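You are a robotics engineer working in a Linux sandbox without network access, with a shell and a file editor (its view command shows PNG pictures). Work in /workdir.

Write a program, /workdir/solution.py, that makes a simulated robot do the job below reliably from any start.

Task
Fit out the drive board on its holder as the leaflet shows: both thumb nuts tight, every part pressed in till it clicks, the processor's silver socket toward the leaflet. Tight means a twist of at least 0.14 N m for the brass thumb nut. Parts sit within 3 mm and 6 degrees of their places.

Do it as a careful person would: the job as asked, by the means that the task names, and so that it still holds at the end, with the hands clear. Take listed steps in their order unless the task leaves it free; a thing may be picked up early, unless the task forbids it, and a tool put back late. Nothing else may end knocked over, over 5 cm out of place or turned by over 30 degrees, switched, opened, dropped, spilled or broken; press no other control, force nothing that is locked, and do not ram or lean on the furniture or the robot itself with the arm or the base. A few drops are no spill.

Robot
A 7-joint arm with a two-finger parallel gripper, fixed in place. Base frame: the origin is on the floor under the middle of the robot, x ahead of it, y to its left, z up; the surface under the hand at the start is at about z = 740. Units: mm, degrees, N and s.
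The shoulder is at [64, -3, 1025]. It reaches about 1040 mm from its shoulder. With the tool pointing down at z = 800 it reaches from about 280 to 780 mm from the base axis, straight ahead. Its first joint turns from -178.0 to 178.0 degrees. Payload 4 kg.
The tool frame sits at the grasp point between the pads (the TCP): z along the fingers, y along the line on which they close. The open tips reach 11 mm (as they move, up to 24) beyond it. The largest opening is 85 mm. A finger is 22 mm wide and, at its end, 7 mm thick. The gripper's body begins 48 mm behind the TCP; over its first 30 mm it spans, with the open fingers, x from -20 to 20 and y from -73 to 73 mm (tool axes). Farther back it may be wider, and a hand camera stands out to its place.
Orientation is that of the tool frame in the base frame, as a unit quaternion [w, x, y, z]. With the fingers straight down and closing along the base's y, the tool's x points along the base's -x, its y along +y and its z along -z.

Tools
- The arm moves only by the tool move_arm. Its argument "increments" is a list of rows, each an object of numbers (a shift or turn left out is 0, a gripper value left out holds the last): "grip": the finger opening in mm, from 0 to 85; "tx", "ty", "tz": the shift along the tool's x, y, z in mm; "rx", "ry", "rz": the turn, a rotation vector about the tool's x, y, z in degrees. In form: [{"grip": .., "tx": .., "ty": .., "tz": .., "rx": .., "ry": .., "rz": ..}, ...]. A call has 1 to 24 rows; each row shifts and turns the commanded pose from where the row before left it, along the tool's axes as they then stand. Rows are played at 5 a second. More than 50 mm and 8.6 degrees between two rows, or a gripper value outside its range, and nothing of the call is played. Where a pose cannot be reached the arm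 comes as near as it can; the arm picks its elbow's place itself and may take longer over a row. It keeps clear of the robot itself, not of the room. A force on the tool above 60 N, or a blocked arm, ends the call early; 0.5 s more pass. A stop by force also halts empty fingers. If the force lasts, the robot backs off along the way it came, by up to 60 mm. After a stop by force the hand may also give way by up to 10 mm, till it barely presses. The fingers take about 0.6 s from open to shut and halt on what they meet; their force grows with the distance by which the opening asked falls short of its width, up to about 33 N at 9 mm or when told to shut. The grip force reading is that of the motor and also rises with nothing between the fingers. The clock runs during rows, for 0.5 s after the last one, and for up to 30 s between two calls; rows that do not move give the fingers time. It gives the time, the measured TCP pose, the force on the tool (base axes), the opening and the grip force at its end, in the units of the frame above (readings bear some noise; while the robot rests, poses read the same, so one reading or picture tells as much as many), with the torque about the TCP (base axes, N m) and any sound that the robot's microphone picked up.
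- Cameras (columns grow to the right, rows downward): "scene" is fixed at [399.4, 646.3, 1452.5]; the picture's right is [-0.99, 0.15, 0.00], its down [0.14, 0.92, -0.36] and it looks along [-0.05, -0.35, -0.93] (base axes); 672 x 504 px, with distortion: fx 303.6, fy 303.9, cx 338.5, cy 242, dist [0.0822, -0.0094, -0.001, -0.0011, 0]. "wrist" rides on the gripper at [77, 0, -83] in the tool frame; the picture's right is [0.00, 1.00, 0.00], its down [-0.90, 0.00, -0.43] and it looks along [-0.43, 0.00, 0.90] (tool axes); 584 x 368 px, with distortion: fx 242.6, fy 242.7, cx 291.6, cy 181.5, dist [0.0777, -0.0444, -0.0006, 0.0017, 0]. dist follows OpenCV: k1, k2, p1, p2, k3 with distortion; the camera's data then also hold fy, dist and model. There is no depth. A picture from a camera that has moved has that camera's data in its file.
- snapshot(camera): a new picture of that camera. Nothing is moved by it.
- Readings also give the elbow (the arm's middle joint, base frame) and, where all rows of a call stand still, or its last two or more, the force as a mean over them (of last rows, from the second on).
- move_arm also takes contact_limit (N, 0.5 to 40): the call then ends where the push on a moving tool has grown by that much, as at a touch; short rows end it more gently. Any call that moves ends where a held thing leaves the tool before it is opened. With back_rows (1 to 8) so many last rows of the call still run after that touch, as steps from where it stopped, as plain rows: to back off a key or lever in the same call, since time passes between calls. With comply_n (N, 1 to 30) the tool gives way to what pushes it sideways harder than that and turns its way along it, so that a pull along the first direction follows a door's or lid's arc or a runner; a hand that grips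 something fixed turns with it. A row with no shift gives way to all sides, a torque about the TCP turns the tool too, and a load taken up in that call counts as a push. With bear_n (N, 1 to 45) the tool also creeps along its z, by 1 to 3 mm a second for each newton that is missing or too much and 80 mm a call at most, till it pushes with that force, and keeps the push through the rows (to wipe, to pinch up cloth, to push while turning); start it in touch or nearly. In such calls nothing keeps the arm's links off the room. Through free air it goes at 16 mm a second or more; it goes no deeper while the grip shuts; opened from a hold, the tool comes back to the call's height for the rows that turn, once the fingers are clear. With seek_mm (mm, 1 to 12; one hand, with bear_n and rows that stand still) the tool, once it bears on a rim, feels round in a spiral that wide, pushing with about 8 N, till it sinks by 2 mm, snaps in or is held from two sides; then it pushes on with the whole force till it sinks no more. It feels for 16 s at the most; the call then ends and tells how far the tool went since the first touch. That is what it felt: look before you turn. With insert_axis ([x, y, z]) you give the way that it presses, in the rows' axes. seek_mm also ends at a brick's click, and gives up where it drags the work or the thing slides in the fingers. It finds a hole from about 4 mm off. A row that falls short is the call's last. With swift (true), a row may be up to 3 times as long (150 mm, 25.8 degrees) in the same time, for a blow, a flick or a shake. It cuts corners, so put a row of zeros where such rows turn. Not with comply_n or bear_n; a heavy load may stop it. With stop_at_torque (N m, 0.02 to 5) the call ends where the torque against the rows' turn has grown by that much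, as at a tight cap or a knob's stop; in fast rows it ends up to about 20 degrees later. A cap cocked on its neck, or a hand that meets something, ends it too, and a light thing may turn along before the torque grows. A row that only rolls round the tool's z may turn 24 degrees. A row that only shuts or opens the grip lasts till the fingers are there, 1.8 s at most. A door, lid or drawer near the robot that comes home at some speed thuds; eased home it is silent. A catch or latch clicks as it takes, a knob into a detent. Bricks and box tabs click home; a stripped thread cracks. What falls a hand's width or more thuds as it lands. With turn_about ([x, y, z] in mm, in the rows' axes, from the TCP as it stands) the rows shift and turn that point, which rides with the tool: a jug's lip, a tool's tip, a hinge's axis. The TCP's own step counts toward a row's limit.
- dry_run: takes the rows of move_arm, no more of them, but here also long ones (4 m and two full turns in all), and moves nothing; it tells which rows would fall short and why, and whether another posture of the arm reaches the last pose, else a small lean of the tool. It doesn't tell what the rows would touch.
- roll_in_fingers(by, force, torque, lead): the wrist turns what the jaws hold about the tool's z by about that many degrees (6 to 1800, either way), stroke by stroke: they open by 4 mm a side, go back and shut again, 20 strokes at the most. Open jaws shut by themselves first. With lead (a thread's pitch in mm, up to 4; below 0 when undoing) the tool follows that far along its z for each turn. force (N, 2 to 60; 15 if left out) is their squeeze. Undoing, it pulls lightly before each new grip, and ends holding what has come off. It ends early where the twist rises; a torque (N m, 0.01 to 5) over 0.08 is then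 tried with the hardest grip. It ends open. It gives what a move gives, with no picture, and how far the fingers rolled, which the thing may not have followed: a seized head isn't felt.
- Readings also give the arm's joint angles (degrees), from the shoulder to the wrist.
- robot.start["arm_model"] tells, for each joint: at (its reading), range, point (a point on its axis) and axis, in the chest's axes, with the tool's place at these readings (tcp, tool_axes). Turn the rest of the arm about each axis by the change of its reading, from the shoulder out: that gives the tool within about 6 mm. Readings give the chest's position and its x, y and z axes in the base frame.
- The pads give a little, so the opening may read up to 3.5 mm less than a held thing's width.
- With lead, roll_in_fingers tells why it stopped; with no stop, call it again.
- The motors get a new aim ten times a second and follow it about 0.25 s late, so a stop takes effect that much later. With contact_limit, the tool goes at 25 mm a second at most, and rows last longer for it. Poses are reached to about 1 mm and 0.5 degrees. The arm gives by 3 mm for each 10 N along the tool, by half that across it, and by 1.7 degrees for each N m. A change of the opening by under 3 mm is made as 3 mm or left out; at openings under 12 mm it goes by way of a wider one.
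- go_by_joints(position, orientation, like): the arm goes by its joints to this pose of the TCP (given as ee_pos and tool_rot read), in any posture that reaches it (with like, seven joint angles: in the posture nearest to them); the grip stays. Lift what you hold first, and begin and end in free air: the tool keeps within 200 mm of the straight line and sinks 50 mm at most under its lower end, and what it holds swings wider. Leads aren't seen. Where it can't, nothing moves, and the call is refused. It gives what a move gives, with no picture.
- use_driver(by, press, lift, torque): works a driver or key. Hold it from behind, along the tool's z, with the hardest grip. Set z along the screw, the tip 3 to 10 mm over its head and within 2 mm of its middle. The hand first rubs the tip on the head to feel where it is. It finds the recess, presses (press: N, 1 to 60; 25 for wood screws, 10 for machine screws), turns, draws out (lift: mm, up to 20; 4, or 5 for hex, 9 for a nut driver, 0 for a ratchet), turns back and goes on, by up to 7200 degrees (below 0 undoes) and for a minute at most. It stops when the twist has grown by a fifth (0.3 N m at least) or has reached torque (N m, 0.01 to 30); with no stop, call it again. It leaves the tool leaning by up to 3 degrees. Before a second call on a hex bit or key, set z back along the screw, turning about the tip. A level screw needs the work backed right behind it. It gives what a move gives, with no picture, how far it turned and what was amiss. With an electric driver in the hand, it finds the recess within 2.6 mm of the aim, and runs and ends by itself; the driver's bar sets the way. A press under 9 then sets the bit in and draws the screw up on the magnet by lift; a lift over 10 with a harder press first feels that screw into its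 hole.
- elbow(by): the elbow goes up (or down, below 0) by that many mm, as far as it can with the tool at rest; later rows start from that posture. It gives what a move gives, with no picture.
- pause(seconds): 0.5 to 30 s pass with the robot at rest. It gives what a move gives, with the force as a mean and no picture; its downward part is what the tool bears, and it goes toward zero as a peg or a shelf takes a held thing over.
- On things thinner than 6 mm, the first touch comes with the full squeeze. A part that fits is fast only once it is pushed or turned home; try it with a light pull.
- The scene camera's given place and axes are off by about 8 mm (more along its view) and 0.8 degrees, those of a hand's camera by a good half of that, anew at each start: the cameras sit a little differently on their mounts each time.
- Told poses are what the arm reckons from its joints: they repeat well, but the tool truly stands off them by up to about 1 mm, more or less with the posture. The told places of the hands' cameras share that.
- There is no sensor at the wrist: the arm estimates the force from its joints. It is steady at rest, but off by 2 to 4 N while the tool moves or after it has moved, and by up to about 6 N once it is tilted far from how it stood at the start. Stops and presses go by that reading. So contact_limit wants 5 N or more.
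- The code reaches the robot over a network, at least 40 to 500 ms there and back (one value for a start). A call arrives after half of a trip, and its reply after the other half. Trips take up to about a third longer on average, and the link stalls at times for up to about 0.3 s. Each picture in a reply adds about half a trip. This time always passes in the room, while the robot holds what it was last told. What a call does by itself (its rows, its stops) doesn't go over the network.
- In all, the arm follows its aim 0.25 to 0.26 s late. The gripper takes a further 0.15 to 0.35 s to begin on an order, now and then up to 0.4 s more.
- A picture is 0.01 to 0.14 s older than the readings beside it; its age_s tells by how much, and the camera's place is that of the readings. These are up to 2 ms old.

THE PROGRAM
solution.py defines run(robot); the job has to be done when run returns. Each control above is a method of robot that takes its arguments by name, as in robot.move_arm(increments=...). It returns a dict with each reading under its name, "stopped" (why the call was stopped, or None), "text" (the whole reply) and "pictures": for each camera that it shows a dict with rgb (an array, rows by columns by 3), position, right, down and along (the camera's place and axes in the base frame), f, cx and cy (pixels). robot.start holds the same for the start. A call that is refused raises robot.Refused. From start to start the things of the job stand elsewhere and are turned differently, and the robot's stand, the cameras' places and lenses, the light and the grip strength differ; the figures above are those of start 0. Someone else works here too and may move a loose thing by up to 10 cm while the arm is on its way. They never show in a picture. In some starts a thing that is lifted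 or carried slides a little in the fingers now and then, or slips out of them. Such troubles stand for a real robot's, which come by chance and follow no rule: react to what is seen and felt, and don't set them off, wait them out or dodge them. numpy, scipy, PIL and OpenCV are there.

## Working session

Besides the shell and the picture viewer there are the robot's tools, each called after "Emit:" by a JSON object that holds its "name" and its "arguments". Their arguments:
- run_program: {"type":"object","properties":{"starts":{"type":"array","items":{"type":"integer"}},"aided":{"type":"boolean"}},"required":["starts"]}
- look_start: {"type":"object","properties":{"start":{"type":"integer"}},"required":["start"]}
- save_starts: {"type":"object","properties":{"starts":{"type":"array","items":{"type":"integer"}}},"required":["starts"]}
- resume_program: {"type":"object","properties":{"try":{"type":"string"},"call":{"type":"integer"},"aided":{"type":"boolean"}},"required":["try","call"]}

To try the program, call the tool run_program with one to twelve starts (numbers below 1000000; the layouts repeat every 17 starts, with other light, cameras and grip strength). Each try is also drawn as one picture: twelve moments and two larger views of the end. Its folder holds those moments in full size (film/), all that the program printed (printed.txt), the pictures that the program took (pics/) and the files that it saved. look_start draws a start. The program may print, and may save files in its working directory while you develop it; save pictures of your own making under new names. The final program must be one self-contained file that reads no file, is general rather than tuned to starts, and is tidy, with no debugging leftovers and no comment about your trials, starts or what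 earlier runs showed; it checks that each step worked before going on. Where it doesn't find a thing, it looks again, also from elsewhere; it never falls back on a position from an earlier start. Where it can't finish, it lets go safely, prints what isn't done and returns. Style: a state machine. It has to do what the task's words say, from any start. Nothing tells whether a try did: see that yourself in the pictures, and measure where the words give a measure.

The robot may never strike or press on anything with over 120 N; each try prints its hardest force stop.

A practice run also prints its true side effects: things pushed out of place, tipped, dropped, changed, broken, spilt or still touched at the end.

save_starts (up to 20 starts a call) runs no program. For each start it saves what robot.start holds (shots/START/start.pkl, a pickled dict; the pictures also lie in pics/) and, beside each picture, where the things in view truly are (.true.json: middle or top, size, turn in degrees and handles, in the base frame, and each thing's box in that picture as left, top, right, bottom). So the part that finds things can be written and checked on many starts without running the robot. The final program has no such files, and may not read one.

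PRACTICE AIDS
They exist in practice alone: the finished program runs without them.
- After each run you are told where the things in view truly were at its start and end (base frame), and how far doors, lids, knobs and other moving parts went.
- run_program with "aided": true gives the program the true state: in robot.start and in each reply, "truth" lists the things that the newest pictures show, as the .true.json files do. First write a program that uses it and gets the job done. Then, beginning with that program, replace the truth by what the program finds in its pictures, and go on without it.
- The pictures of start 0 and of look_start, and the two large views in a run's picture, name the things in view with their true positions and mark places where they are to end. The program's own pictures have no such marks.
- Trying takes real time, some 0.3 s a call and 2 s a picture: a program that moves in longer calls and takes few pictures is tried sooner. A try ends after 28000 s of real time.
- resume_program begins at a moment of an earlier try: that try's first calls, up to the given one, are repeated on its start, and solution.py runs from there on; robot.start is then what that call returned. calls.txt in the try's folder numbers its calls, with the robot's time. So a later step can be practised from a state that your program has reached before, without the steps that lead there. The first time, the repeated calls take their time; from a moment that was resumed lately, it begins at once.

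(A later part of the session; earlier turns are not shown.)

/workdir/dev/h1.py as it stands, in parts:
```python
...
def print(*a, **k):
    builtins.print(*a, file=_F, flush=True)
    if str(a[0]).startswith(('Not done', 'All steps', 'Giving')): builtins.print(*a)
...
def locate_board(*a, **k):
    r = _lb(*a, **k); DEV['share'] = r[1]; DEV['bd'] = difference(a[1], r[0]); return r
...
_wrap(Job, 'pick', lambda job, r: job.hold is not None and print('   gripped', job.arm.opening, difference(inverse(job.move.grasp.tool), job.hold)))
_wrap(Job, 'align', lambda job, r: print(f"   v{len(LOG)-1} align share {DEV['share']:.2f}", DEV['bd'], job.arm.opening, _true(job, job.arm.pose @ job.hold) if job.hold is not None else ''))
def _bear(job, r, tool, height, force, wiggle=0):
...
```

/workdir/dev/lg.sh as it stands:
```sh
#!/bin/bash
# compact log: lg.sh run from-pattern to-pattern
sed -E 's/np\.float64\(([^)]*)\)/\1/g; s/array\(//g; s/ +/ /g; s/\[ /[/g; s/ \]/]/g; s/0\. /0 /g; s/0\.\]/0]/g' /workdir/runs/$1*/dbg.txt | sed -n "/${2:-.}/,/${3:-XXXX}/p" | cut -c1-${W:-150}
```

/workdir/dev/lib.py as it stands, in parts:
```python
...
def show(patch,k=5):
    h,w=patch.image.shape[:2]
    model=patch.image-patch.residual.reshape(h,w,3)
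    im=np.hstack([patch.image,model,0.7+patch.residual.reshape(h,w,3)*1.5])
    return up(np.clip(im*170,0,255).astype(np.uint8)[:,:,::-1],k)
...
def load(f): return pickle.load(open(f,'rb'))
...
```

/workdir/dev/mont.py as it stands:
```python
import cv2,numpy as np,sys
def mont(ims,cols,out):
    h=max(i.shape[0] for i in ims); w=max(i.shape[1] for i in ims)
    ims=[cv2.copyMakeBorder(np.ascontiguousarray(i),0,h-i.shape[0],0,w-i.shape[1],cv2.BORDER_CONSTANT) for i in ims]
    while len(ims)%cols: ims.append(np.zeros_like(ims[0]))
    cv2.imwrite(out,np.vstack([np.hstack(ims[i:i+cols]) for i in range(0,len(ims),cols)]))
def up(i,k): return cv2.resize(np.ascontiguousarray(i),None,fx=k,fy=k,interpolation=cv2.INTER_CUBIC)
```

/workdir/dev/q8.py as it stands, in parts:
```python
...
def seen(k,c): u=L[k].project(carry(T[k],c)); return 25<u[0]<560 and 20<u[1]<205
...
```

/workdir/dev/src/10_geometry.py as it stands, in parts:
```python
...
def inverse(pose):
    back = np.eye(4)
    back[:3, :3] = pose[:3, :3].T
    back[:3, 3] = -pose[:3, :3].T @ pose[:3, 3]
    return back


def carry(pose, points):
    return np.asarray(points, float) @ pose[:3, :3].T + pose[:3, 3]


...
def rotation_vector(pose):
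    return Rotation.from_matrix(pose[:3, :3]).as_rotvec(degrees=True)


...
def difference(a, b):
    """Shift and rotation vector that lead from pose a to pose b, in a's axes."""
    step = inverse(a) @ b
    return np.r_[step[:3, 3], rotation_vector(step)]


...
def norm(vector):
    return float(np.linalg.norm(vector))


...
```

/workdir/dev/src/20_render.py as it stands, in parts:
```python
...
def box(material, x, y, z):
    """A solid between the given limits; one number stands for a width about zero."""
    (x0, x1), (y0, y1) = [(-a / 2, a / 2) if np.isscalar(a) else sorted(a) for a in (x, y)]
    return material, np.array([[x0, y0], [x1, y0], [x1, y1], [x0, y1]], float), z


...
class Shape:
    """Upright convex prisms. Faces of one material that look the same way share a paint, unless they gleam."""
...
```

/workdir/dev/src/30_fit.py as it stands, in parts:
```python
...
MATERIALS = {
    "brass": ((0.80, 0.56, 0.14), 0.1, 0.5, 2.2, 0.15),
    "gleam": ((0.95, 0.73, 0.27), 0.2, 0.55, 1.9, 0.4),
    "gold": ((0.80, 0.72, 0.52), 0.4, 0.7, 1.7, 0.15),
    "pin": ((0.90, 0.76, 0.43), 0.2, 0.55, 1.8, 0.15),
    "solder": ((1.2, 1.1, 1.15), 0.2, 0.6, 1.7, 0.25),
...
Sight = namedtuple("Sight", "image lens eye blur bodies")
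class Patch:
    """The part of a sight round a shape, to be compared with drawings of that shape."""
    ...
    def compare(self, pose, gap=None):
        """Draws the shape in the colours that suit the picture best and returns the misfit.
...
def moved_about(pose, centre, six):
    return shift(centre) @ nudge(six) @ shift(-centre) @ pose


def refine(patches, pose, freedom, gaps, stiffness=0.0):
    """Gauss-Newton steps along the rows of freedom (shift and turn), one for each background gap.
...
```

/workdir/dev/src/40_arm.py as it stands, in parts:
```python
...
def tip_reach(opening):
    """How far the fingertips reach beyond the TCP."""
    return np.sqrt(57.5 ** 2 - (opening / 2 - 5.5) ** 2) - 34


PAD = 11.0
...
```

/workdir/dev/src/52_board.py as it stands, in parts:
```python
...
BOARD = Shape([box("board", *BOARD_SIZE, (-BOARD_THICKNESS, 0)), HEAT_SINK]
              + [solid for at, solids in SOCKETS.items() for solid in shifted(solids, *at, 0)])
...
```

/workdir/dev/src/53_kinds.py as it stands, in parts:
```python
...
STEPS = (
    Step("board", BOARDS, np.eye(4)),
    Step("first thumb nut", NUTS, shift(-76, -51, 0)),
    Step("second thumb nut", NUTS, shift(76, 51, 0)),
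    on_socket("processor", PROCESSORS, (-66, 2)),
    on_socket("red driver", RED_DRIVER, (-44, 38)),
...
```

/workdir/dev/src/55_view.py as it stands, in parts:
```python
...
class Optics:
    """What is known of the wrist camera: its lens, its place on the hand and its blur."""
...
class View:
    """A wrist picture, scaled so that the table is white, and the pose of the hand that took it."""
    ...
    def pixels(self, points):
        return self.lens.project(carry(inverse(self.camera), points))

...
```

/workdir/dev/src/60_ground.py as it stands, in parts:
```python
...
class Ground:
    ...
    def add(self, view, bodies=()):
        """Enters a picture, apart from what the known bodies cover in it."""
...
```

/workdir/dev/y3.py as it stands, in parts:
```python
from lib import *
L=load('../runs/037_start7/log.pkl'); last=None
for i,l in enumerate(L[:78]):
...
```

View /workdir/dev/a.png

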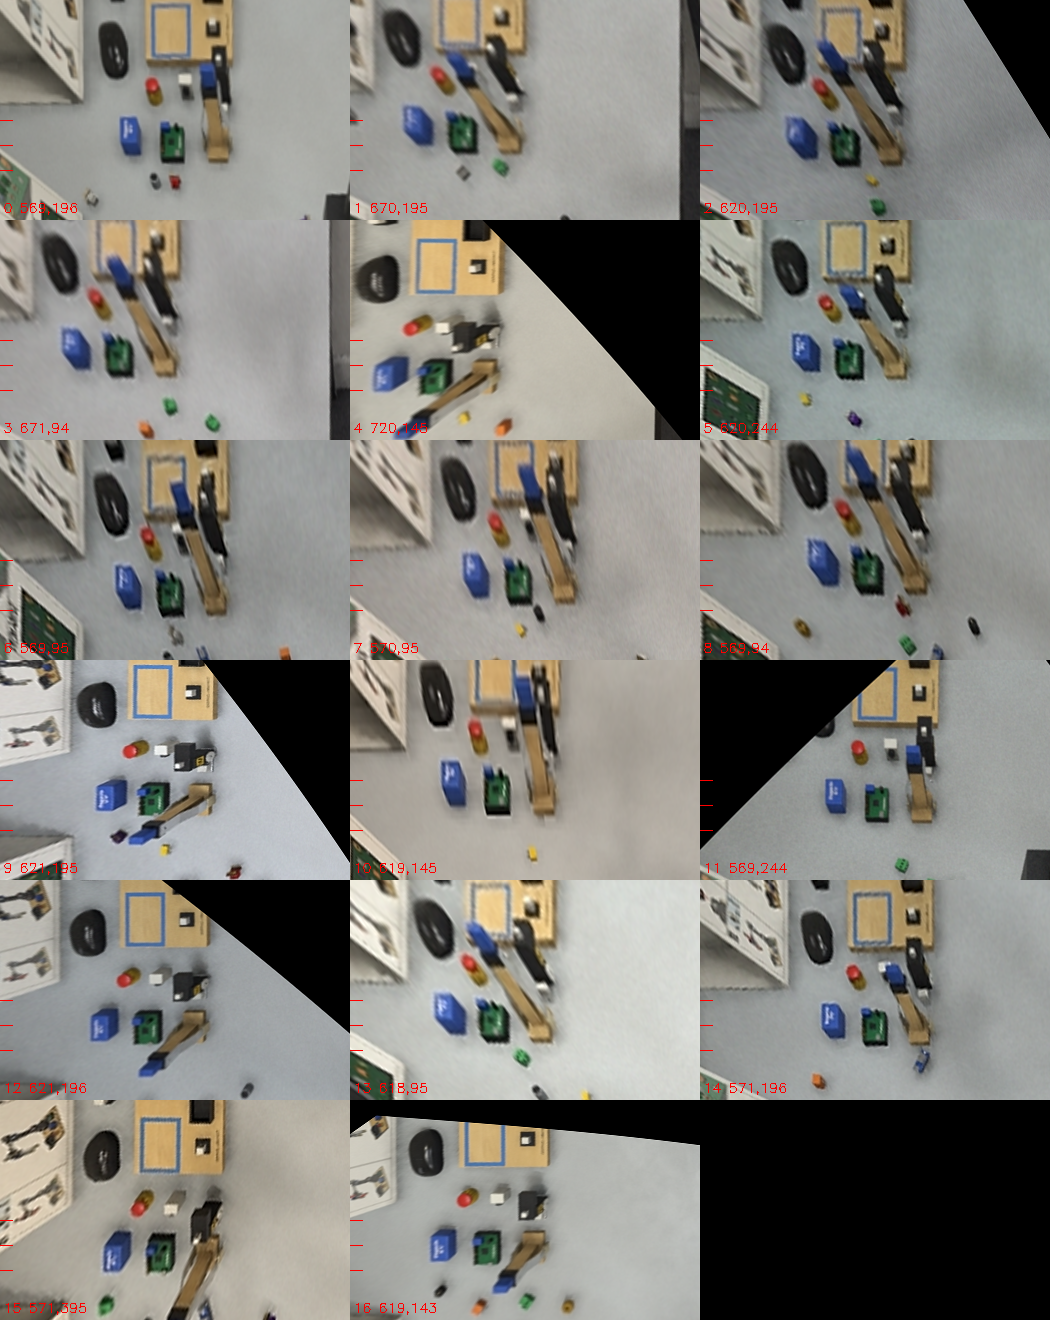

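```bash
cd /workdir; python3 - <<'E'
import json,glob,numpy as np
for s in range(17):
    f=glob.glob(f'shots/{s}/pics/*scene*.true.json')
    T=json.load(open(f[0]))
    if isinstance(T,dict): T=T.get('things',T)
    print(s,[(t['centre'],t['size'],t['yaw'],t['tilt']) for t in T if 'buzzer' in t['name']])
E
ls runs/037_start7 | grep -v '^v[0-9]'; head -5 runs/037_start7/calls.txt | cut -c1-300; wc -l runs/037_start7/calls.txt; cat dev/x4.py; cat dev/o_exp.py
```

```text
0 [([645.0, 256.0, 749.0], [17.0, 17.0, 18.0], 141.0, 0)]
1 [([500.0, 17.0, 749.0], [17.0, 17.0, 18.0], 98.0, 0)]
2 [([390.0, 207.0, 749.0], [17.0, 17.0, 18.0], -133.0, 0)]
3 [([540.0, 108.0, 749.0], [17.0, 17.0, 18.0], 31.0, 0)]
4 [([659.0, 36.0, 749.0], [17.0, 17.0, 18.0], -56.0, 0)]
5 [([524.0, 66.0, 749.0], [17.0, 17.0, 18.0], 73.0, 0)]
6 [([637.0, 222.0, 749.0], [17.0, 17.0, 18.0], 173.0, 0)]
7 [([562.0, -190.0, 749.0], [17.0, 17.0, 18.0], -167.0, 0)]
8 [([396.0, -146.0, 749.0], [17.0, 17.0, 18.0], 132.0, 0)]
9 [([691.0, 42.0, 749.0], [17.0, 17.0, 18.0], 11.0, 0)]
10 [([622.0, 285.0, 749.0], [17.0, 17.0, 18.0], 150.0, 0)]
11 [([632.0, 80.0, 749.0], [17.0, 17.0, 18.0], -72.0, 0)]
12 [([724.0, 225.0, 749.0], [17.0, 17.0, 18.0], 37.0, 0)]
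13 [([471.0, 121.0, 749.0], [17.0, 17.0, 18.0], -140.0, 0)]
14 [([556.0, 305.0, 749.0], [17.0, 17.0, 18.0], 24.0, 0)]
15 [([488.0, 233.0, 749.0], [17.0, 17.0, 18.0], -59.0, 0)]
16 [([742.0, -125.0, 749.0], [17.0, 17.0, 18.0], 13.0, 0)]
calls.txt
dbg.txt
film
film.png
log.pkl
pics
printed.txt
solution.py
1 7.5 s go_by_joints
2 12.9 s move_arm
3 15.7 s move_arm
4 15.8 s snapshot
5 19.6 s move_arm
909 runs/037_start7/calls.txt

np.set_printoptions(suppress=True, precision=1, linewidth=170)
def run(robot):
    a=Arm(robot)
    p=robot.start['pictures']['wrist']; a.seen_at(View(p,Optics(p)).hand)
    base=np.array([[-1.0, 0.0022, 0.0053, 621.9753], [0.0022, 1.0, 0.0002, 261.0184], [-0.0053, 0.0002, -1.0, 788.0379], [0.0, 0.0, 0.0, 1.0]])
    base[:3,:3]=Rotation.from_matrix(base[:3,:3]).as_matrix()
    def at(): return np.r_[carry(a.pose,(0,0,25))-carry(base,(0,0,25)),difference(base,a.pose)[5]]
    a.move(raised(base,20))
    for dx,dy,yaw in ((-0.45,0.15,0),(0,0,0),(-0.45,0.15,0.5),(0.7,0.5,0),(-1.3,-0.5,-0.5),(-0.5,0.9,0.5),(0.5,-0.8,-0.5),(1.2,0,0)):
        tgt=shift(dx,dy,8.5)@base@turn(Z,yaw); aim=tgt; s='%s %s %s'%(dx,dy,yaw)
        for i in range(4):
            a.follow([raised(aim,7),raised(aim,7),raised(aim,3),aim]); e=difference(a.pose,tgt); s+=' h%s'%(at()[[0,1,3]]-(dx,dy,yaw))
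            if norm(e[:2])<0.25 and norm(e[3:])<0.3: break
            aim=aim@nudge(0.8*e)
        print(s); s='     '
        a.rise(-6.5,step=3); s+=' d%s %.0fN'%(at(),a.force[2])
        a.rise(-3); s+=' %s %.0fN'%(at(),a.force[2]); c=a.aim
        for r in (2,3.5):
            if at()[2]<3.6: break
            k=np.arange(1,24); w=np.minimum(1,np.minimum(k,23-k)/2)
            a.follow([shift(r*u*np.sin(j*2*np.pi/9),0.6*r*u*np.sin(j*2*np.pi/6.5),0)@c@turn(Z,1.5*u*np.sin(j*2*np.pi/4.6)) for j,u in zip(k,w)]); s+=' | %s %.0fN'%(at(),a.force[2])
        print(s)
        a.move(raised(a.aim,14))

_ins = Job.insert
def insert(self):
    kind = self.step.kind
    if kind is not PROCESSORS or DEV.get('exp'): return _ins(self)
    DEV['exp'] = 1
    tool = self.move.goal @ inverse(self.hold)
    self.travel(raised(tool, kind.entry + 10))
    def say(n): print('   X', n, difference(self.move.goal, self.arm.pose @ self.hold), 'F', self.arm.force, DEV['reply']['torque'], DEV['t'])
    for yaw in (0, -0.6, 0.6, -1.2, 1.2):
        self.arm.settle(raised(tool, kind.entry + 2) @ turn(Z, yaw), 0.2, 0.15, 6); say('hover %s' % yaw)
        self.arm.move(raised(self.arm.aim, -7), step=3.5); say('down')
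        self.arm.move(raised(self.arm.aim, 7))
    self.arm.settle(raised(tool, kind.entry + 2), 0.2, 0.15, 6); say('hover')
    self.arm.move(raised(self.arm.aim, -7), step=3.5); say('down')
    a = self.arm.aim
    self.arm.follow([a @ turn(Z, y) for y in (1, 2, 1, 0, -1, -2, -1, 0)]); say('wiggled')
    for i in range(3):
        self.arm.move(raised(self.arm.aim, -2.5)); say('deeper')
    return self.press
Job.insert = insert
```

```bash
cd /workdir; grep -h -B3 "fell short" runs/037_*/dbg.txt | sed -E 's/np\.float64\(([^)]*)\)/\1/g; s/array\(//g; s/ +/ /g' | cut -c1-130 | head -60; cat dev/w3.py; cat dev/sum3.py
```

```text
 insert 10 3.5 at [-1.9 5.4 5.3] F [-3.4 -0.1 9.8] w 16.9
Interrupted: the buzzer does not find its seat
[1800 v164] recover buzzer
Interrupted: the arm fell short of a pose
[1811 v164] recover buzzer
Interrupted: the arm fell short of a pose
Fitted: buzzer
Interrupted: the arm fell short of a pose
[1816 v164] recover relay
Interrupted: the arm fell short of a pose
[1820 v164] recover relay
Interrupted: the arm fell short of a pose
[1824 v164] recover relay
Interrupted: the arm fell short of a pose
--
 push 18 1 at [-0.3 2.7 1.3] F [-2. -3.5 13.9] w 0.0
 push 25 0 at [-0.2 2.7 1.3] F [-0.7 -3.3 20.8] w 0.0
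Fitted: first terminal block
Interrupted: the arm fell short of a pose
[2191 v184] recover second terminal block
Interrupted: the arm fell short of a pose
[2194 v184] recover second terminal block
 v184 want terminal block at [590.09 -35.34]: ('terminal block', 0.19, 'up', [ 0., -1., 0.])) 1 1.8s
Interrupted: the arm fell short of a pose
[2202 v185] recover second terminal block
Interrupted: the arm fell short of a pose
--
 push 18 0 at [-0. 0.1 -0.2] F [ 0. -5.4 14.3] w 18.7
Fitted: knob
[2408 v193] finish 
Interrupted: the arm fell short of a pose
--
 v99 want buzzer at [ 501.61 -300.22]: ('relay', 1.62, 'up', [-1., 0., 0.])) 3 0.8s
 v100 want buzzer at [ 640.01 -356.01]: ('relay', 1.14, 'up', [-1., 0., 0.])) 1 0.5s
 v102 want buzzer at [701.92 -42.1 ]: ('terminal block', 0.07, 'up', [ 0., -1., 0.])) 2 1.3s
Interrupted: the arm fell short of a pose
--
 v119 want buzzer at [ 501.52 -300.79]: ('relay', 1.62, 'up', [-1., 0., 0.])) 3 0.9s
 v120 want buzzer at [ 640. -355.]: ('relay', 1.07, 'up', [-1., 0., 0.])) 1 0.5s
 v121 want buzzer at [ 615.62 -272.28]: ('terminal block', 1.74, 'up', [ 0., -1., 0.])) 2 0.5s
Interrupted: the arm fell short of a pose
--
 push 20 0 at [-0. -0.9 -0.7] F [10.7 1.4 14.4] w 18.8
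Fitted: knob
[2164 v162] finish 
Interrupted: the arm fell short of a pose
# offline planner test
from lib import *
T=load('targets.pkl'); start=load('/workdir/shots/0/start.pkl'); K=Kinematics(start)
def desc(m):
    a,b=m.part@m.grasp.tool,m.goal@m.grasp.tool
    return '%s(c%.0f w%.0f l%.0f>%.0f)'%('FIT' if m.to_seat else 'put',m.cost,m.grasp.width,lean_of(a),lean_of(b))
for s in map(int,sys.argv[1:]):
    o,H=optics_of(s); g=Ground(); TT=[t for t in T if t[0]==s]; b=raised(TT[0][5],1.6); C=views_of(s,'c',o)
    for v in views_of(s,'s',o)+views_of(s,'h',o)[:4]: g.add(v,[(HOLDER,H)])
    g.wipe(HOLDER,H,4); g.wipe(BOARD,b,6)
    for v in C: g.add(v,[(HOLDER,H),(BOARD,b)])
    B=raised(H,19.6); done=[]; out=[]; used=set()
    for st in STEPS:
        k=st.kind; t0=time.time()
        if k is BOARDS: pose=b; bodies=[(HOLDER,H),(BOARD,b)]
        else:
            c=[t for t in TT if kind_of(t[2]) is k and t[1] not in used]
            bodies=[(HOLDER,H),(BOARD,B)]+done; done=done+[(k.shape,B@st.seat)]
            if not c: continue
            used.add(c[0][1]); pose=c[0][6]
            pose=shift(*carry(pose,k.shape.middle)[:2],740)@k.resting(pose)
        seq=[]
        for i in range(4):
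            g.wipe(k.shape,pose,5)
            for slack in (0,2,5):
                room=Room(K,g,g.heights(bodies,H,slack)); m=Planner(room,k,B@st.seat,H).next_move(pose)
                if m: break
            if not m: seq.append('NONE'); break
            seq.append(desc(m)+('s%d'%slack if slack else '')); pose=m.goal
            if m.to_seat: break
        out.append('%s:%s %.0fs'%(st.name.split()[-1][:4] if 'driver' not in st.name else st.name[:3],' '.join(seq),time.time()-t0))
    print(s,' | '.join(out))
import sys
for l in sys.stdin:
    s=l.split()[0]; import re
    print(s,[p.strip() for p in l.split('|') if 'NONE' in p or ')s' in p or p.count('put')>2 or 'Error' in p or re.search(r'c[2-9]\d.*put|c[3-9]\d| \d\ds',p)])
```

```bash
cd /workdir; for s in 2 4 7; do echo == $s; grep -h "align share\|^end t" runs/037_start$s/dbg.txt | sed -E 's/np\.float64\(([^)]*)\)/\1/g; s/array\(//g; s/ +/ /g; s/align share//; s/\[[^]]*\] //' | cut -c1-90; done; cat runs/037_start4/printed.txt | cut -c1-200 | tail -5
```

```text
== 2
 v24  0.79 29.9 err [ 0.53 -0.29 0.03] yaw -90.0 tilt 1
 v29  0.79 21.2 err [ 0.2 -0.68 0.54] yaw -168.0 tilt 1
 v33  0.86 21.2 err [-0.42 -0.58 0.27] yaw -29.0 tilt 0
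 v37  0.72 18.0 err [-0.11 -0.9 -0.45] yaw -90.0 tilt 0
 v49  0.82 10.1 err [ 0.88 -0.08 0.29] yaw 90.0 tilt 0
 v61  0.77 10.1 err [0.41 0.02 0.01] yaw 90.0 tilt 1
 v159  0.78 16.9 err [ 0.41 -0.28 -0.31] yaw 136.0 tilt 1
 v163  0.85 16.9 err [-0.16 -0.69 -0.16] yaw 135.0 tilt 1
 v171  0.87 18.7 err [ 0.53 -0.2 -0.02] yaw -91.0 tilt 1
 v183  0.71 11.9 err [-0.03 -0.66 -0.56] yaw 89.0 tilt 1
 v192  0.61 18.7 err [-0.32 -0.34 0.47] yaw -109.0 tilt 1
end t 2414.0 cpu 242
== 4
 v29  0.70 30.0 err [ 0.58 12.88 -0.65] yaw 90.0 tilt 1
== 7
 v24  0.83 15.9 err [ 0.73 -1.37 -0.35] yaw -90.0 tilt 0
 v29  0.69 21.2 err [ 0.76 -0.66 0.32] yaw -95.0 tilt 0
 v33  0.80 21.2 err [ 0.12 -0.26 -0.53] yaw 22.0 tilt 0
 v37  0.74 18.0 err [ 1.69 -0.58 -0.64] yaw -90.0 tilt 0
 v49  0.72 9.9 err [ 0.27 -0.77 -0.72] yaw 90.0 tilt 0
 v61  0.76 9.9 err [ 0.48 -0.72 -0.42] yaw -90.0 tilt 0
 v75  0.80 9.9 err [ 0.13 -0.79 -0.35] yaw 90.0 tilt 1
 v79  0.84 16.8 err [ 0.64 -2.8 0.2 ] yaw 13.0 tilt 1
 v83  0.79 16.8 err [-0.21 -2.46 -0.6 ] yaw 14.0 tilt 1
 v133  0.81 19.1 err [ 0.12 0.56 -0.06] yaw -90.0 tilt 1
 v137  0.81 18.8 err [-0.41 0.13 0.72] yaw -91.0 tilt 1
 v149  0.69 11.9 err [-0.13 -1.67 0.24] yaw 89.0 tilt 1
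 v157  0.71 11.9 err [ 0.16 0.17 -0.02] yaw 89.0 tilt 1
 v161  0.62 18.8 err [ 0.24 -0.07 -0.05] yaw 109.0 tilt 1
end t 2169.2 cpu 148
CRASH
```

```bash
cd /workdir/dev; cat >> lib.py <<'E'

def logged(run):
    """views of a run with their log entries"""
    d=glob.glob(f'/workdir/runs/{run}*')[0]; L=load(d+'/log.pkl'); out=[]
    class LV:
        def __getitem__(s,i):
            e=L[i]; p=dict(e['pic']); p['rgb']=cv2.imread(d+'/v%03d.png'%i)[:,:,::-1].copy()
            o=Optics(p); o.mount=L[-1]['mount']; v=View(p,o); v.e=e; v.p=p; return v
    return L,LV()
def lab(im,t):
    im=np.ascontiguousarray(im); cv2.putText(im,str(t),(2,12),0,0.42,(0,0,255),1); return im
def grid(ims,n):
    h=max(i.shape[0] for i in ims); w=max(i.shape[1] for i in ims)
    ims=[cv2.copyMakeBorder(i,0,h-i.shape[0],0,w-i.shape[1],0) for i in ims]; ims+=[ims[0]*0]*(-len(ims)%n)
    return np.vstack([np.hstack(ims[i:i+n]) for i in range(0,len(ims),n)])
E
cat > t2.py <<'E'
from lib import *
ims=[]
for run in ('037_start7','037_start2'):
    L,V=logged(run); seen=set()
    for i,e in enumerate(L):
        if e['name']=='align' and e['step']>0 and (e['step'] not in seen):
            seen.add(e['step'])
            if run=='037_start2' and e['step'] not in (6,): continue
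            for j in (i-1,i):
                v=V[j]; c=v.pixels(carry(v.hand,(0,0,18))).astype(int)
                ims.append(lab(up(v.p['rgb'][c[1]-42:c[1]+42,c[0]-40:c[0]+40,::-1],2.4) if 0 else cv2.resize(v.p['rgb'][c[1]-42:c[1]+42,c[0]-40:c[0]+40,::-1],None,fx=2.4,fy=2.4,interpolation=cv2.INTER_CUBIC),f"{j} {L[j]['name']}"))
cv2.imwrite('a.png',grid(ims,6))
E
export OMP_NUM_THREADS=1; python3 t2.py
```

```text
(no output)
```

View /workdir/dev/a.png

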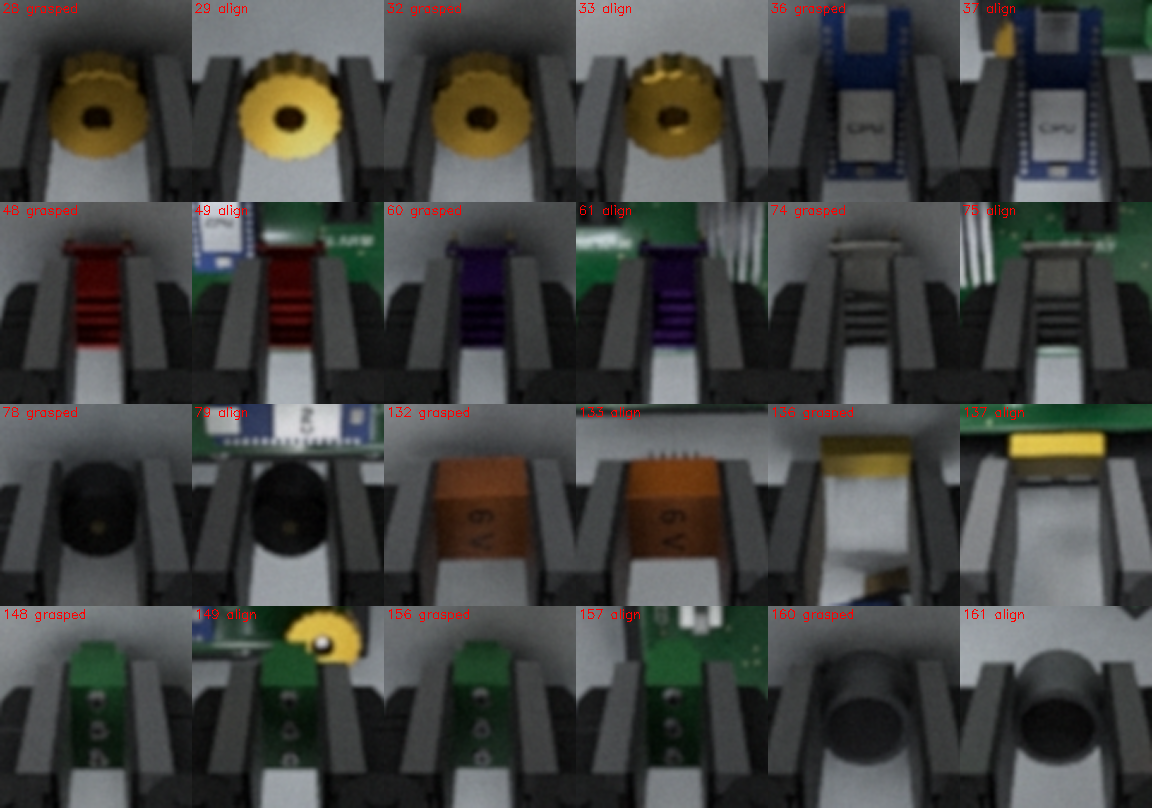

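```bash
cd /workdir/dev; grep -h "refit" ../runs/037_start7/dbg.txt | sed -E 's/np\.float64\(([^)]*)\)/\1/g; s/array\(//g; s/ +/ /g' | grep "v7[7-9]\|v8[0-3]" | cut -c1-150; cat > t3.py <<'E'
from lib import *
KEY = {'board': 'drive board', 'thumb nut': 'nut', 'fuse': 'yellow fuse', 'red driver': 'red motor', 'purple driver': 'purple motor', 'white driver': 'white motor', 'terminal block': 'terminal', 'relay': 'orange relay'}
MATERIALS['finger']=((0.3,0.3,0.31),0.2,0.2,4,0.05)
def fingers(opening):
    tip=tip_reach(opening)
    return Shape([box('finger',2*PAD,(side*opening/2,side*(opening/2+6.5)),(tip-37.5,tip)) for side in (-1,1)])
def in_hand(view,kind,hold,opening,gain=1.7):
    eye=inverse(view.optics.mount)
    sight=Sight(view.image*gain,view.lens,eye,view.optics.blur,[(fingers(opening),np.eye(4))])
    patch=Patch(sight,kind.shape,hold,12)
    pose,firm=refine([patch],hold,np.eye(6)[[0,1,2,4]],(4,3,2.5,2,1.5,1.5,1.5,1.5),(2,8,2,0.5))
    patch.compare(pose)
    return pose,patch,firm
ims=[]
for run in ('037_start7','037_start2'):
    L,V=logged(run)
    for i,e in enumerate(L):
        if e['name']=='align' and e['step']>0:
            k=STEPS[e['step']].kind; s=f"{k.name[:6]:6}"
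            for j in (i-1,i):
                v=V[j]; h=e['hold']; pose,patch,firm=in_hand(v,k,h,e['opening'])
                c=carry(pose,k.shape.middle)-carry(h,k.shape.middle)
                s+=f" | {c.round(1)} {rotation_vector(pose@inverse(h))[1]:5.1f}"
            T=min([t for t in e['truth'] if KEY.get(k.name,k.name) in t['name']],key=lambda t:norm(t['centre']-carry(v.hand@h,k.shape.middle)))
            print(s,'true',(carry(inverse(v.hand),T['centre'])-carry(h,k.shape.middle)).round(1))
            if run=='037_start7': ims.append(show(patch,2))
cv2.imwrite('a.png',grid(ims,3))
E
export OMP_NUM_THREADS=1; python3 t3.py | sed -E 's/ +/ /g'
```

```text
 v77 refit ([ 0.66, -0.27, 0. , 0. , 0. , 0. ]), 'err [ 0.88 -0.5 0.01] yaw -167.0 tilt 0') flaw 0.04
 v81 refit ([0.68, 0.08, 0. , 0. , 0. , 0. ]), 'err [ 0.06 -0.82 0.01] yaw -166.0 tilt 0') flaw 0.06
thumb | [-1.4 -0.1 1.4] -0.1 | [-1. -0. 0.8] 1.1 true [-1. 0.3 0.3]
thumb | [-1.2 -0. 1.2] 0.3 | [-1.3 -0.1 1.4] 0.9 true [ 0.3 0. -0.5]
proces | [-0.9 -0. -0. ] -0.6 | [-0.4 -0. -0.5] 0.9 true [-1.7 -0.6 -0.6]
red dr | [-0.4 0.1 0.2] 0.2 | [-1.4 -0.1 1. ] -1.9 true [-0.3 -0.8 -0.7]
purple | [-1. 0.6 0.5] -0.2 | [-1.8 -0.3 1.9] 0.0 true [-0.5 -0.7 -0.4]
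white | [-1.2 -0.3 0.9] 1.0 | [-0.9 -0.3 -0.1] -5.6 true [-0.1 -0.8 -0.4]
buzzer | [-1.7 0. 0. ] -3.2 | [ 0.9 0.1 -3. ] -6.0 true [-2.8 0.6 0.2]
buzzer | [-1.7 -0.1 0.3] -0.8 | [-1.6 0.1 -0.7] -14.8 true [-2.5 -0.2 -0.3]
relay | [-2.6 0. 2.2] 1.8 | [-2.9 -0. 2.4] 1.0 true [-0.6 -0.1 -0.1]
fuse | [-0.9 0. -0.7] 0.2 | [ 0.9 -0.1 -2.4] 5.9 true [-0.6 0.4 0.3]
termin | [-1. 0.3 -0.4] 1.4 | [-2.3 0.2 1.4] -0.6 true [-1.7 -0.1 0.2]
termin | [-0.3 0.5 -0.8] 1.6 | [ 0.8 0.5 -2. ] 4.0 true [-0.2 -0.2 -0. ]
knob | [ 0.2 -0.1 -0.7] 2.4 | [-0.9 -0.1 0.6] 0.3 true [-0.1 -0.2 -0. ]
thumb | [-1.6 0.2 1.9] -1.3 | [-0.9 0.2 1.2] 0.4 true [-0.7 -0.2 0.5]
thumb | [-2.2 0.2 2.4] -1.6 | [-1. 0.2 1.1] 1.3 true [0.3 0.7 0.3]
proces | [-0.4 0.1 0.2] 0.9 | [-0.6 0.2 0.6] -0.3 true [-0.1 0.9 -0.4]
red dr | [-1.4 0.2 1.1] -0.1 | [-0.9 0.1 0.8] 0.3 true [-0.9 -0.1 0.3]
purple | [-0.2 0.5 0.6] 4.0 | [-1. 0.1 1.3] -0.3 true [-0.4 0. 0. ]
buzzer | [-1.4 0.2 1.9] 5.2 | [-2.3 0.2 2.9] 3.0 true [-0.3 0.4 -0.3]
buzzer | [-1.1 0.3 1.5] 5.8 | [-2.3 0.2 2.9] 2.9 true [-0.7 -0.2 -0.2]
fuse | [-0.4 0.1 0.7] -0.9 | [ 0.9 0.2 -1.4] -0.3 true [ 0.1 -0.5 0.1]
termin | [-0.1 0.3 0.1] 1.2 | [-0.6 0.4 0.5] 0.6 true [-0.7 -0. -0.6]
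knob | [ 1.4 0.2 -1.2] 2.3 | [0.1 0.2 0.1] 0.2 true [ 0.5 -0. 0.5]
```

View /workdir/dev/a.png

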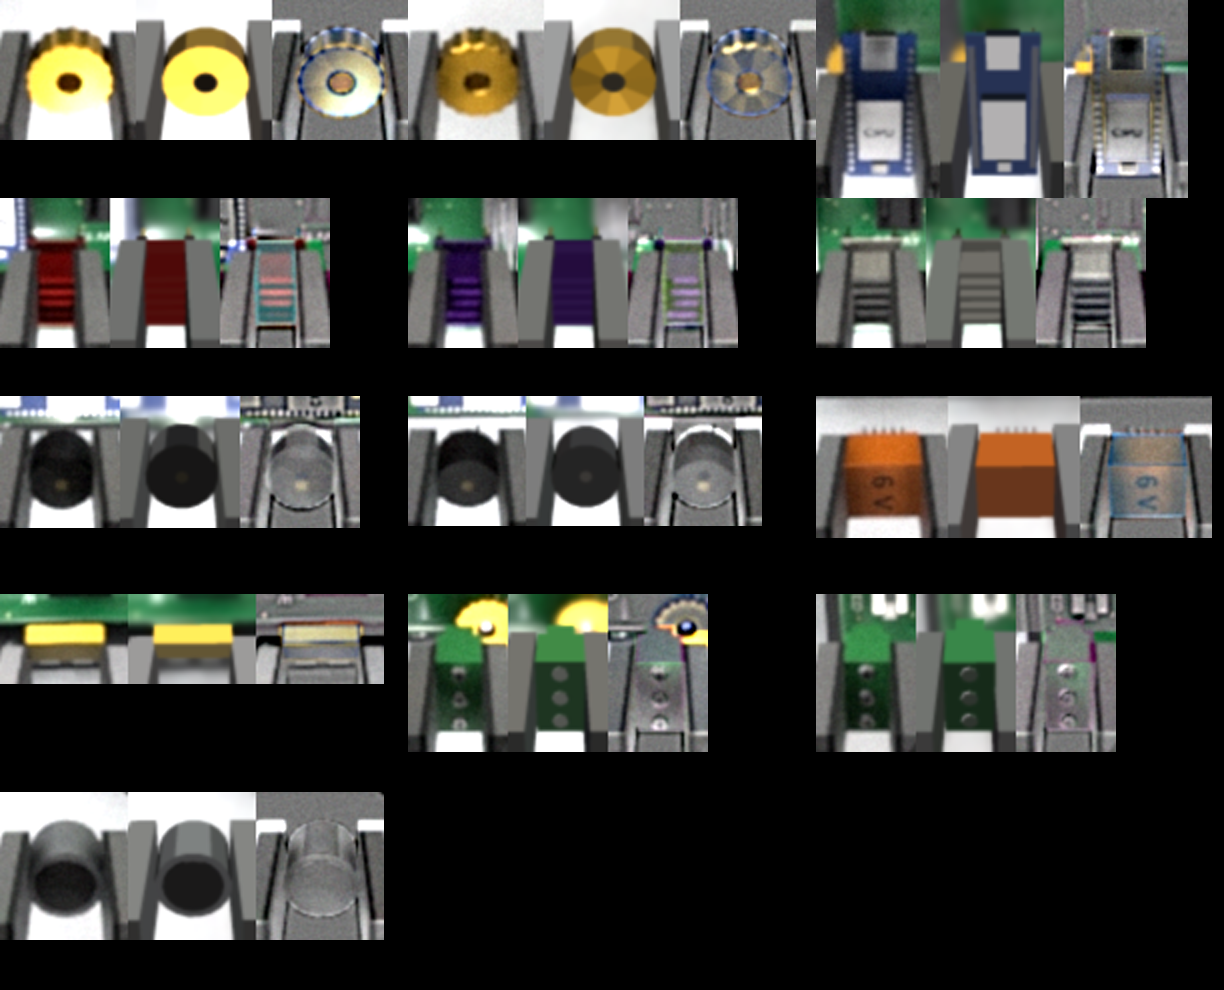

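```bash
cd /workdir/dev; cat > t3.py <<'E'
from lib import *
MATERIALS['finger']=((0.3,0.3,0.31),0.2,0.2,4,0.05)
def fingers(opening):
    tip=tip_reach(opening)
    return Shape([box('finger',2*PAD,(side*opening/2,side*(opening/2+6.5)),(tip-37.5,tip)) for side in (-1,1)])
def in_hand(view,kind,hold,opening,gain=1.7):
    eye=inverse(view.optics.mount)
    sight=Sight(view.image*gain,view.lens,eye,view.optics.blur,[(fingers(opening),np.eye(4))])
    patch=Patch(sight,kind.shape,hold,16)
    pose,firm=refine([patch],hold,np.eye(6)[[0,1,4]],(6,5,4,3,2,1.5,1.5,1.5),(2,30,0.5))
    return pose,patch,firm
for run in ('037_start7','037_start2'):
    L,V=logged(run)
    for i,e in enumerate(L):
        if e['name']=='align' and e['step']>0:
            k=STEPS[e['step']].kind; s=f"{k.name[:6]:6}"; h=e['hold']; m=carry(h,k.shape.middle)
            for j,d in ((i-1,np.zeros(6)),(i,np.zeros(6)),(i,[0,0,-3,0,0,0]),(i,[3,0,0,0,0,0]),(i,[0,0,0,0,10,0]),(i,[0,0,0,0,-10,0])):
                g=moved_about(h,m,np.array(d,float))
                pose,patch,firm=in_hand(V[j],k,g,e['opening'])
                c=carry(pose,k.shape.middle)-m
                s+=f" | {c[0]:.1f} {rotation_vector(pose@inverse(g))[1]:.0f}"
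            print(s)
E
export OMP_NUM_THREADS=1; python3 t3.py; cat > t4.py <<'E'
from lib import *
L,V=logged('037_start4'); ims=[]
for i in range(22,min(31,len(L))):
    ims.append(lab(cv2.resize(V[i].p['rgb'][:,:,::-1],None,fx=0.75,fy=0.75,interpolation=cv2.INTER_AREA),f"{i} {L[i]['name']}"))
    print(i,L[i]['name'],[(t['centre'],t['yaw'],t['tilt']) for t in L[i]['truth'] if 'board' in t['name']])
cv2.imwrite('a.png',grid(ims,3))
E
python3 t4.py
```

```text
thumb  | -0.2 0 | -0.4 1 | 1.5 2 | 0.4 5 | -0.4 -8 | -0.5 11
thumb  | -0.3 1 | -0.3 3 | 1.9 9 | 0.2 -6 | -0.2 -5 | -0.4 10
proces | -0.9 -0 | -0.8 1 | 1.2 2 | 2.1 4 | 0.6 -1 | -0.2 7
red dr | -0.3 -0 | -0.7 -2 | 0.9 -3 | 2.3 -1 | -0.1 0 | -1.1 1
purple | -0.7 -3 | -0.7 -1 | 0.5 -5 | 1.5 -6 | 0.1 4 | -1.4 -1
white  | -0.7 -1 | -0.9 -5 | 0.4 1 | -0.2 -5 | 0.4 0 | -1.1 2
buzzer | -1.7 -2 | -0.8 -4 | 0.7 -7 | 2.1 -6 | -0.8 2 | -0.5 -1
buzzer | -1.5 1 | -2.3 -16 | 0.6 13 | 2.6 -9 | -1.6 1 | -2.5 -11
relay  | -0.7 3 | -1.1 1 | 0.2 -2 | -0.4 -7 | -0.7 -7 | -1.5 4
fuse   | -1.3 -0 | -0.6 5 | -0.7 -4 | 3.8 1 | 0.5 1 | -0.7 9
termin | -1.4 1 | -1.3 -1 | 1.0 1 | 0.3 -9 | -1.1 -9 | -1.2 3
termin | -0.9 1 | -0.9 3 | 1.7 5 | 0.8 6 | -0.9 -7 | -1.0 10
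knob   | -0.3 2 | -0.4 -1 | 1.4 -4 | -0.1 -5 | -0.4 -9 | -0.4 9
thumb  | 0.1 0 | 0.0 3 | 2.1 11 | 0.5 -6 | 0.0 -5 | 0.0 11
thumb  | -0.2 0 | -0.2 3 | 1.9 5 | 0.1 -2 | -0.1 -6 | -0.2 11
proces | -0.2 1 | -0.1 0 | 1.9 3 | 0.5 2 | -0.1 -6 | -0.1 10
red dr | -0.5 -1 | -0.4 0 | 1.5 -1 | 2.7 -0 | 0.4 0 | -0.9 1
purple | 0.0 -0 | -0.0 -1 | 1.7 -3 | 2.9 -2 | 0.8 -0 | -0.7 -0
buzzer | 0.2 6 | -0.5 -9 | 1.4 13 | -0.3 -14 | 0.1 3 | -0.8 -2
buzzer | 0.2 7 | -0.0 -3 | 1.5 14 | -0.2 -15 | 0.1 5 | -0.7 -2
fuse   | -0.1 -1 | -0.0 -1 | 2.0 1 | 0.7 -5 | 0.1 -9 | -0.0 9
termin | 0.1 2 | -0.2 0 | 1.5 -1 | 1.0 -5 | -0.1 -9 | -0.1 9
knob   | 0.4 2 | 0.2 0 | 2.0 -3 | 0.3 -1 | 0.2 -9 | 0.2 10
22 pick [([702.0, 347.0, 754.0], 19.0, 0), ([1027.0, 90.0, 873.0], -90.0, 0)]
23 grasped [([702.0, 347.0, 754.0], 19.0, 0), ([1027.0, 90.0, 873.0], -90.0, 0)]
24 align [([721.0, 144.0, 808.0], -90.0, 0), ([1027.0, 90.0, 873.0], -90.0, 0)]
25 find_board [([703.0, 346.0, 754.0], 19.0, 0)]
26 find_board [([703.0, 346.0, 754.0], 19.0, 0), ([1027.0, 90.0, 873.0], -90.0, 0)]
27 pick [([703.0, 346.0, 754.0], 19.0, 0), ([1027.0, 90.0, 873.0], -90.0, 0)]
28 grasped [([703.0, 346.0, 754.0], 19.0, 0), ([1027.0, 90.0, 873.0], -90.0, 0)]
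29 align [([721.0, 132.0, 808.0], 90.0, 1), ([1027.0, 90.0, 873.0], -90.0, 0)]
30 lay_board [([720.0, 131.0, 775.0], 90.0, 7)]
```

View /workdir/dev/a.png

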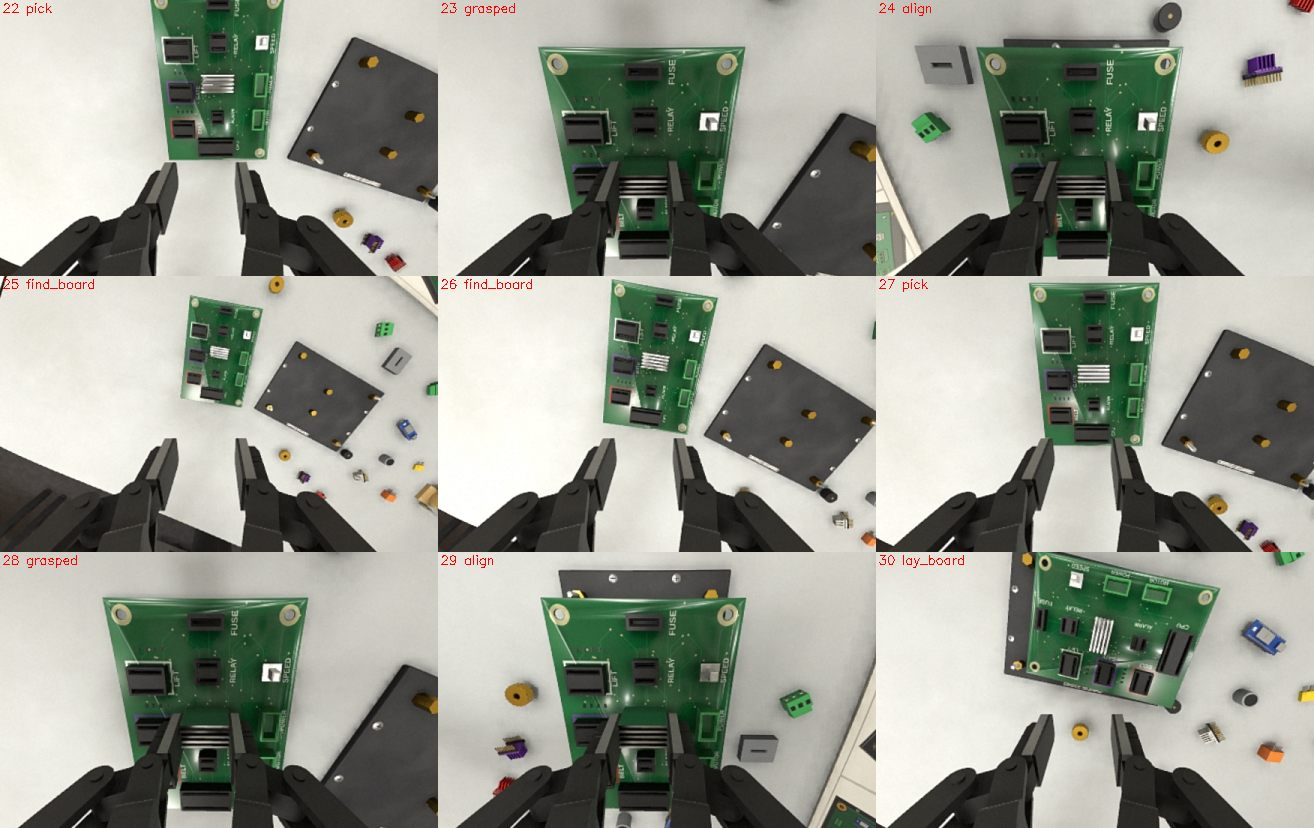

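```bash
cd /workdir/dev; ./lg.sh 037_start4 "plan board" | head -24; cat > t4.py <<'E'
from lib import *
L,V=logged('037_start4'); ims=[]
def draw(v,pose,t):
    im=cv2.resize(v.p['rgb'][:260,100:480,::-1],None,fx=1.1,fy=1.1)
    for c in np.split(carry(pose,BOARD.corners),BOARD.first[1:]):
        n=len(c)//2; u=(v.pixels(c[n:])-(100,0)+.5)*1.1; cv2.polylines(im,[np.round(u*8).astype(np.int32)],True,(0,0,255),1,cv2.LINE_AA,3)
    return lab(im,t)
for i in (23,24,29):
    v=V[i]; g=v.hand@L[i]['hold']; p,s=locate_board(v,g,(4,4,4,3,3,1),searches=(14,6,2.5)); print(i,difference(g,p),s); ims.append(draw(v,p,i))
for i in (26,27): ims.append(draw(V[i],L[27]['part'],i))
ims.append(draw(V[22],L[22]['part'],22))
cv2.imwrite('a.png',grid(ims,3))
E
export OMP_NUM_THREADS=1; python3 t4.py
```

```text
[110] plan board: FIT c11 w30 lean -5>-5 from [702.1 346.96] to [720.25 145.17]
 v22 refit ([0.04, -0.18, 0.63, -0 , 0.11, 0.01]), 'err [0.17 -0.2 -0.41] yaw 19.0 tilt 0') flaw 0
 gripped 30.0 [-0.28 0 0.26 -0 0.12 -0]
Interrupted: the board has slid in the fingers
[127 v25] recover board
[140] plan board: FIT c10 w30 lean -6>-5 from [714.53 349.97] to [720.25 145.17]
 v27 refit ([-0.47, 0.28, 0.94, 0.05, -0.45, 0.18]), 'err [11.96 3.68 -0.6] yaw 19.0 tilt 0') flaw 0
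 gripped 30.0 [0.38 -0 -0.03 -0 -0.1 -0]
 v29 align share 0.70 [0.11 0.28 0.07 0.41 -0.82 -0.04] 30.0 err [0.58 12.88 -0.65] yaw 90.0 tilt 1
 insert 5 0 at [-0.4 -0.8 11.3] F [1.5 -0.4 1.9] w 30.0
 insert 5 0 at [-0.1 -0.7 10.5] F [-0.8 -0.3 3.6] w 30.0
 insert 5 2 at [-0.6 -1.7 8.7] F [-0.7 -1.3 3.2] w 30.0
 lay_board 6 0 at [0 -0.8 1.5] F [-1.1 0 7.6] w 30.0
Interrupted: the board is not down on its posts
[178 v31] recover board
Interrupted: a pose is out of reach
[267 v56] recover board
Interrupted: a pose is out of reach
Fitted: board
 v59 want thumb nut at [597.72 137.17]: ('thumb nut', 0.14, 'up', [0., 0., 1.])) 2 2.4s
Traceback (most recent call last):
 File "solution.py", line 1970, in run
 try: _run(robot)
 ~~~~^^^^^^^
23 [0.16 0.17 0.4  0.07 0.26 0.03] 0.8431372549019608
24 [ 0.23 -3.29  0.49  5.57  0.85  0.67] 0.6875
29 [ 0.11  0.28  0.07  0.41 -0.82 -0.04] 0.696969696969697
```

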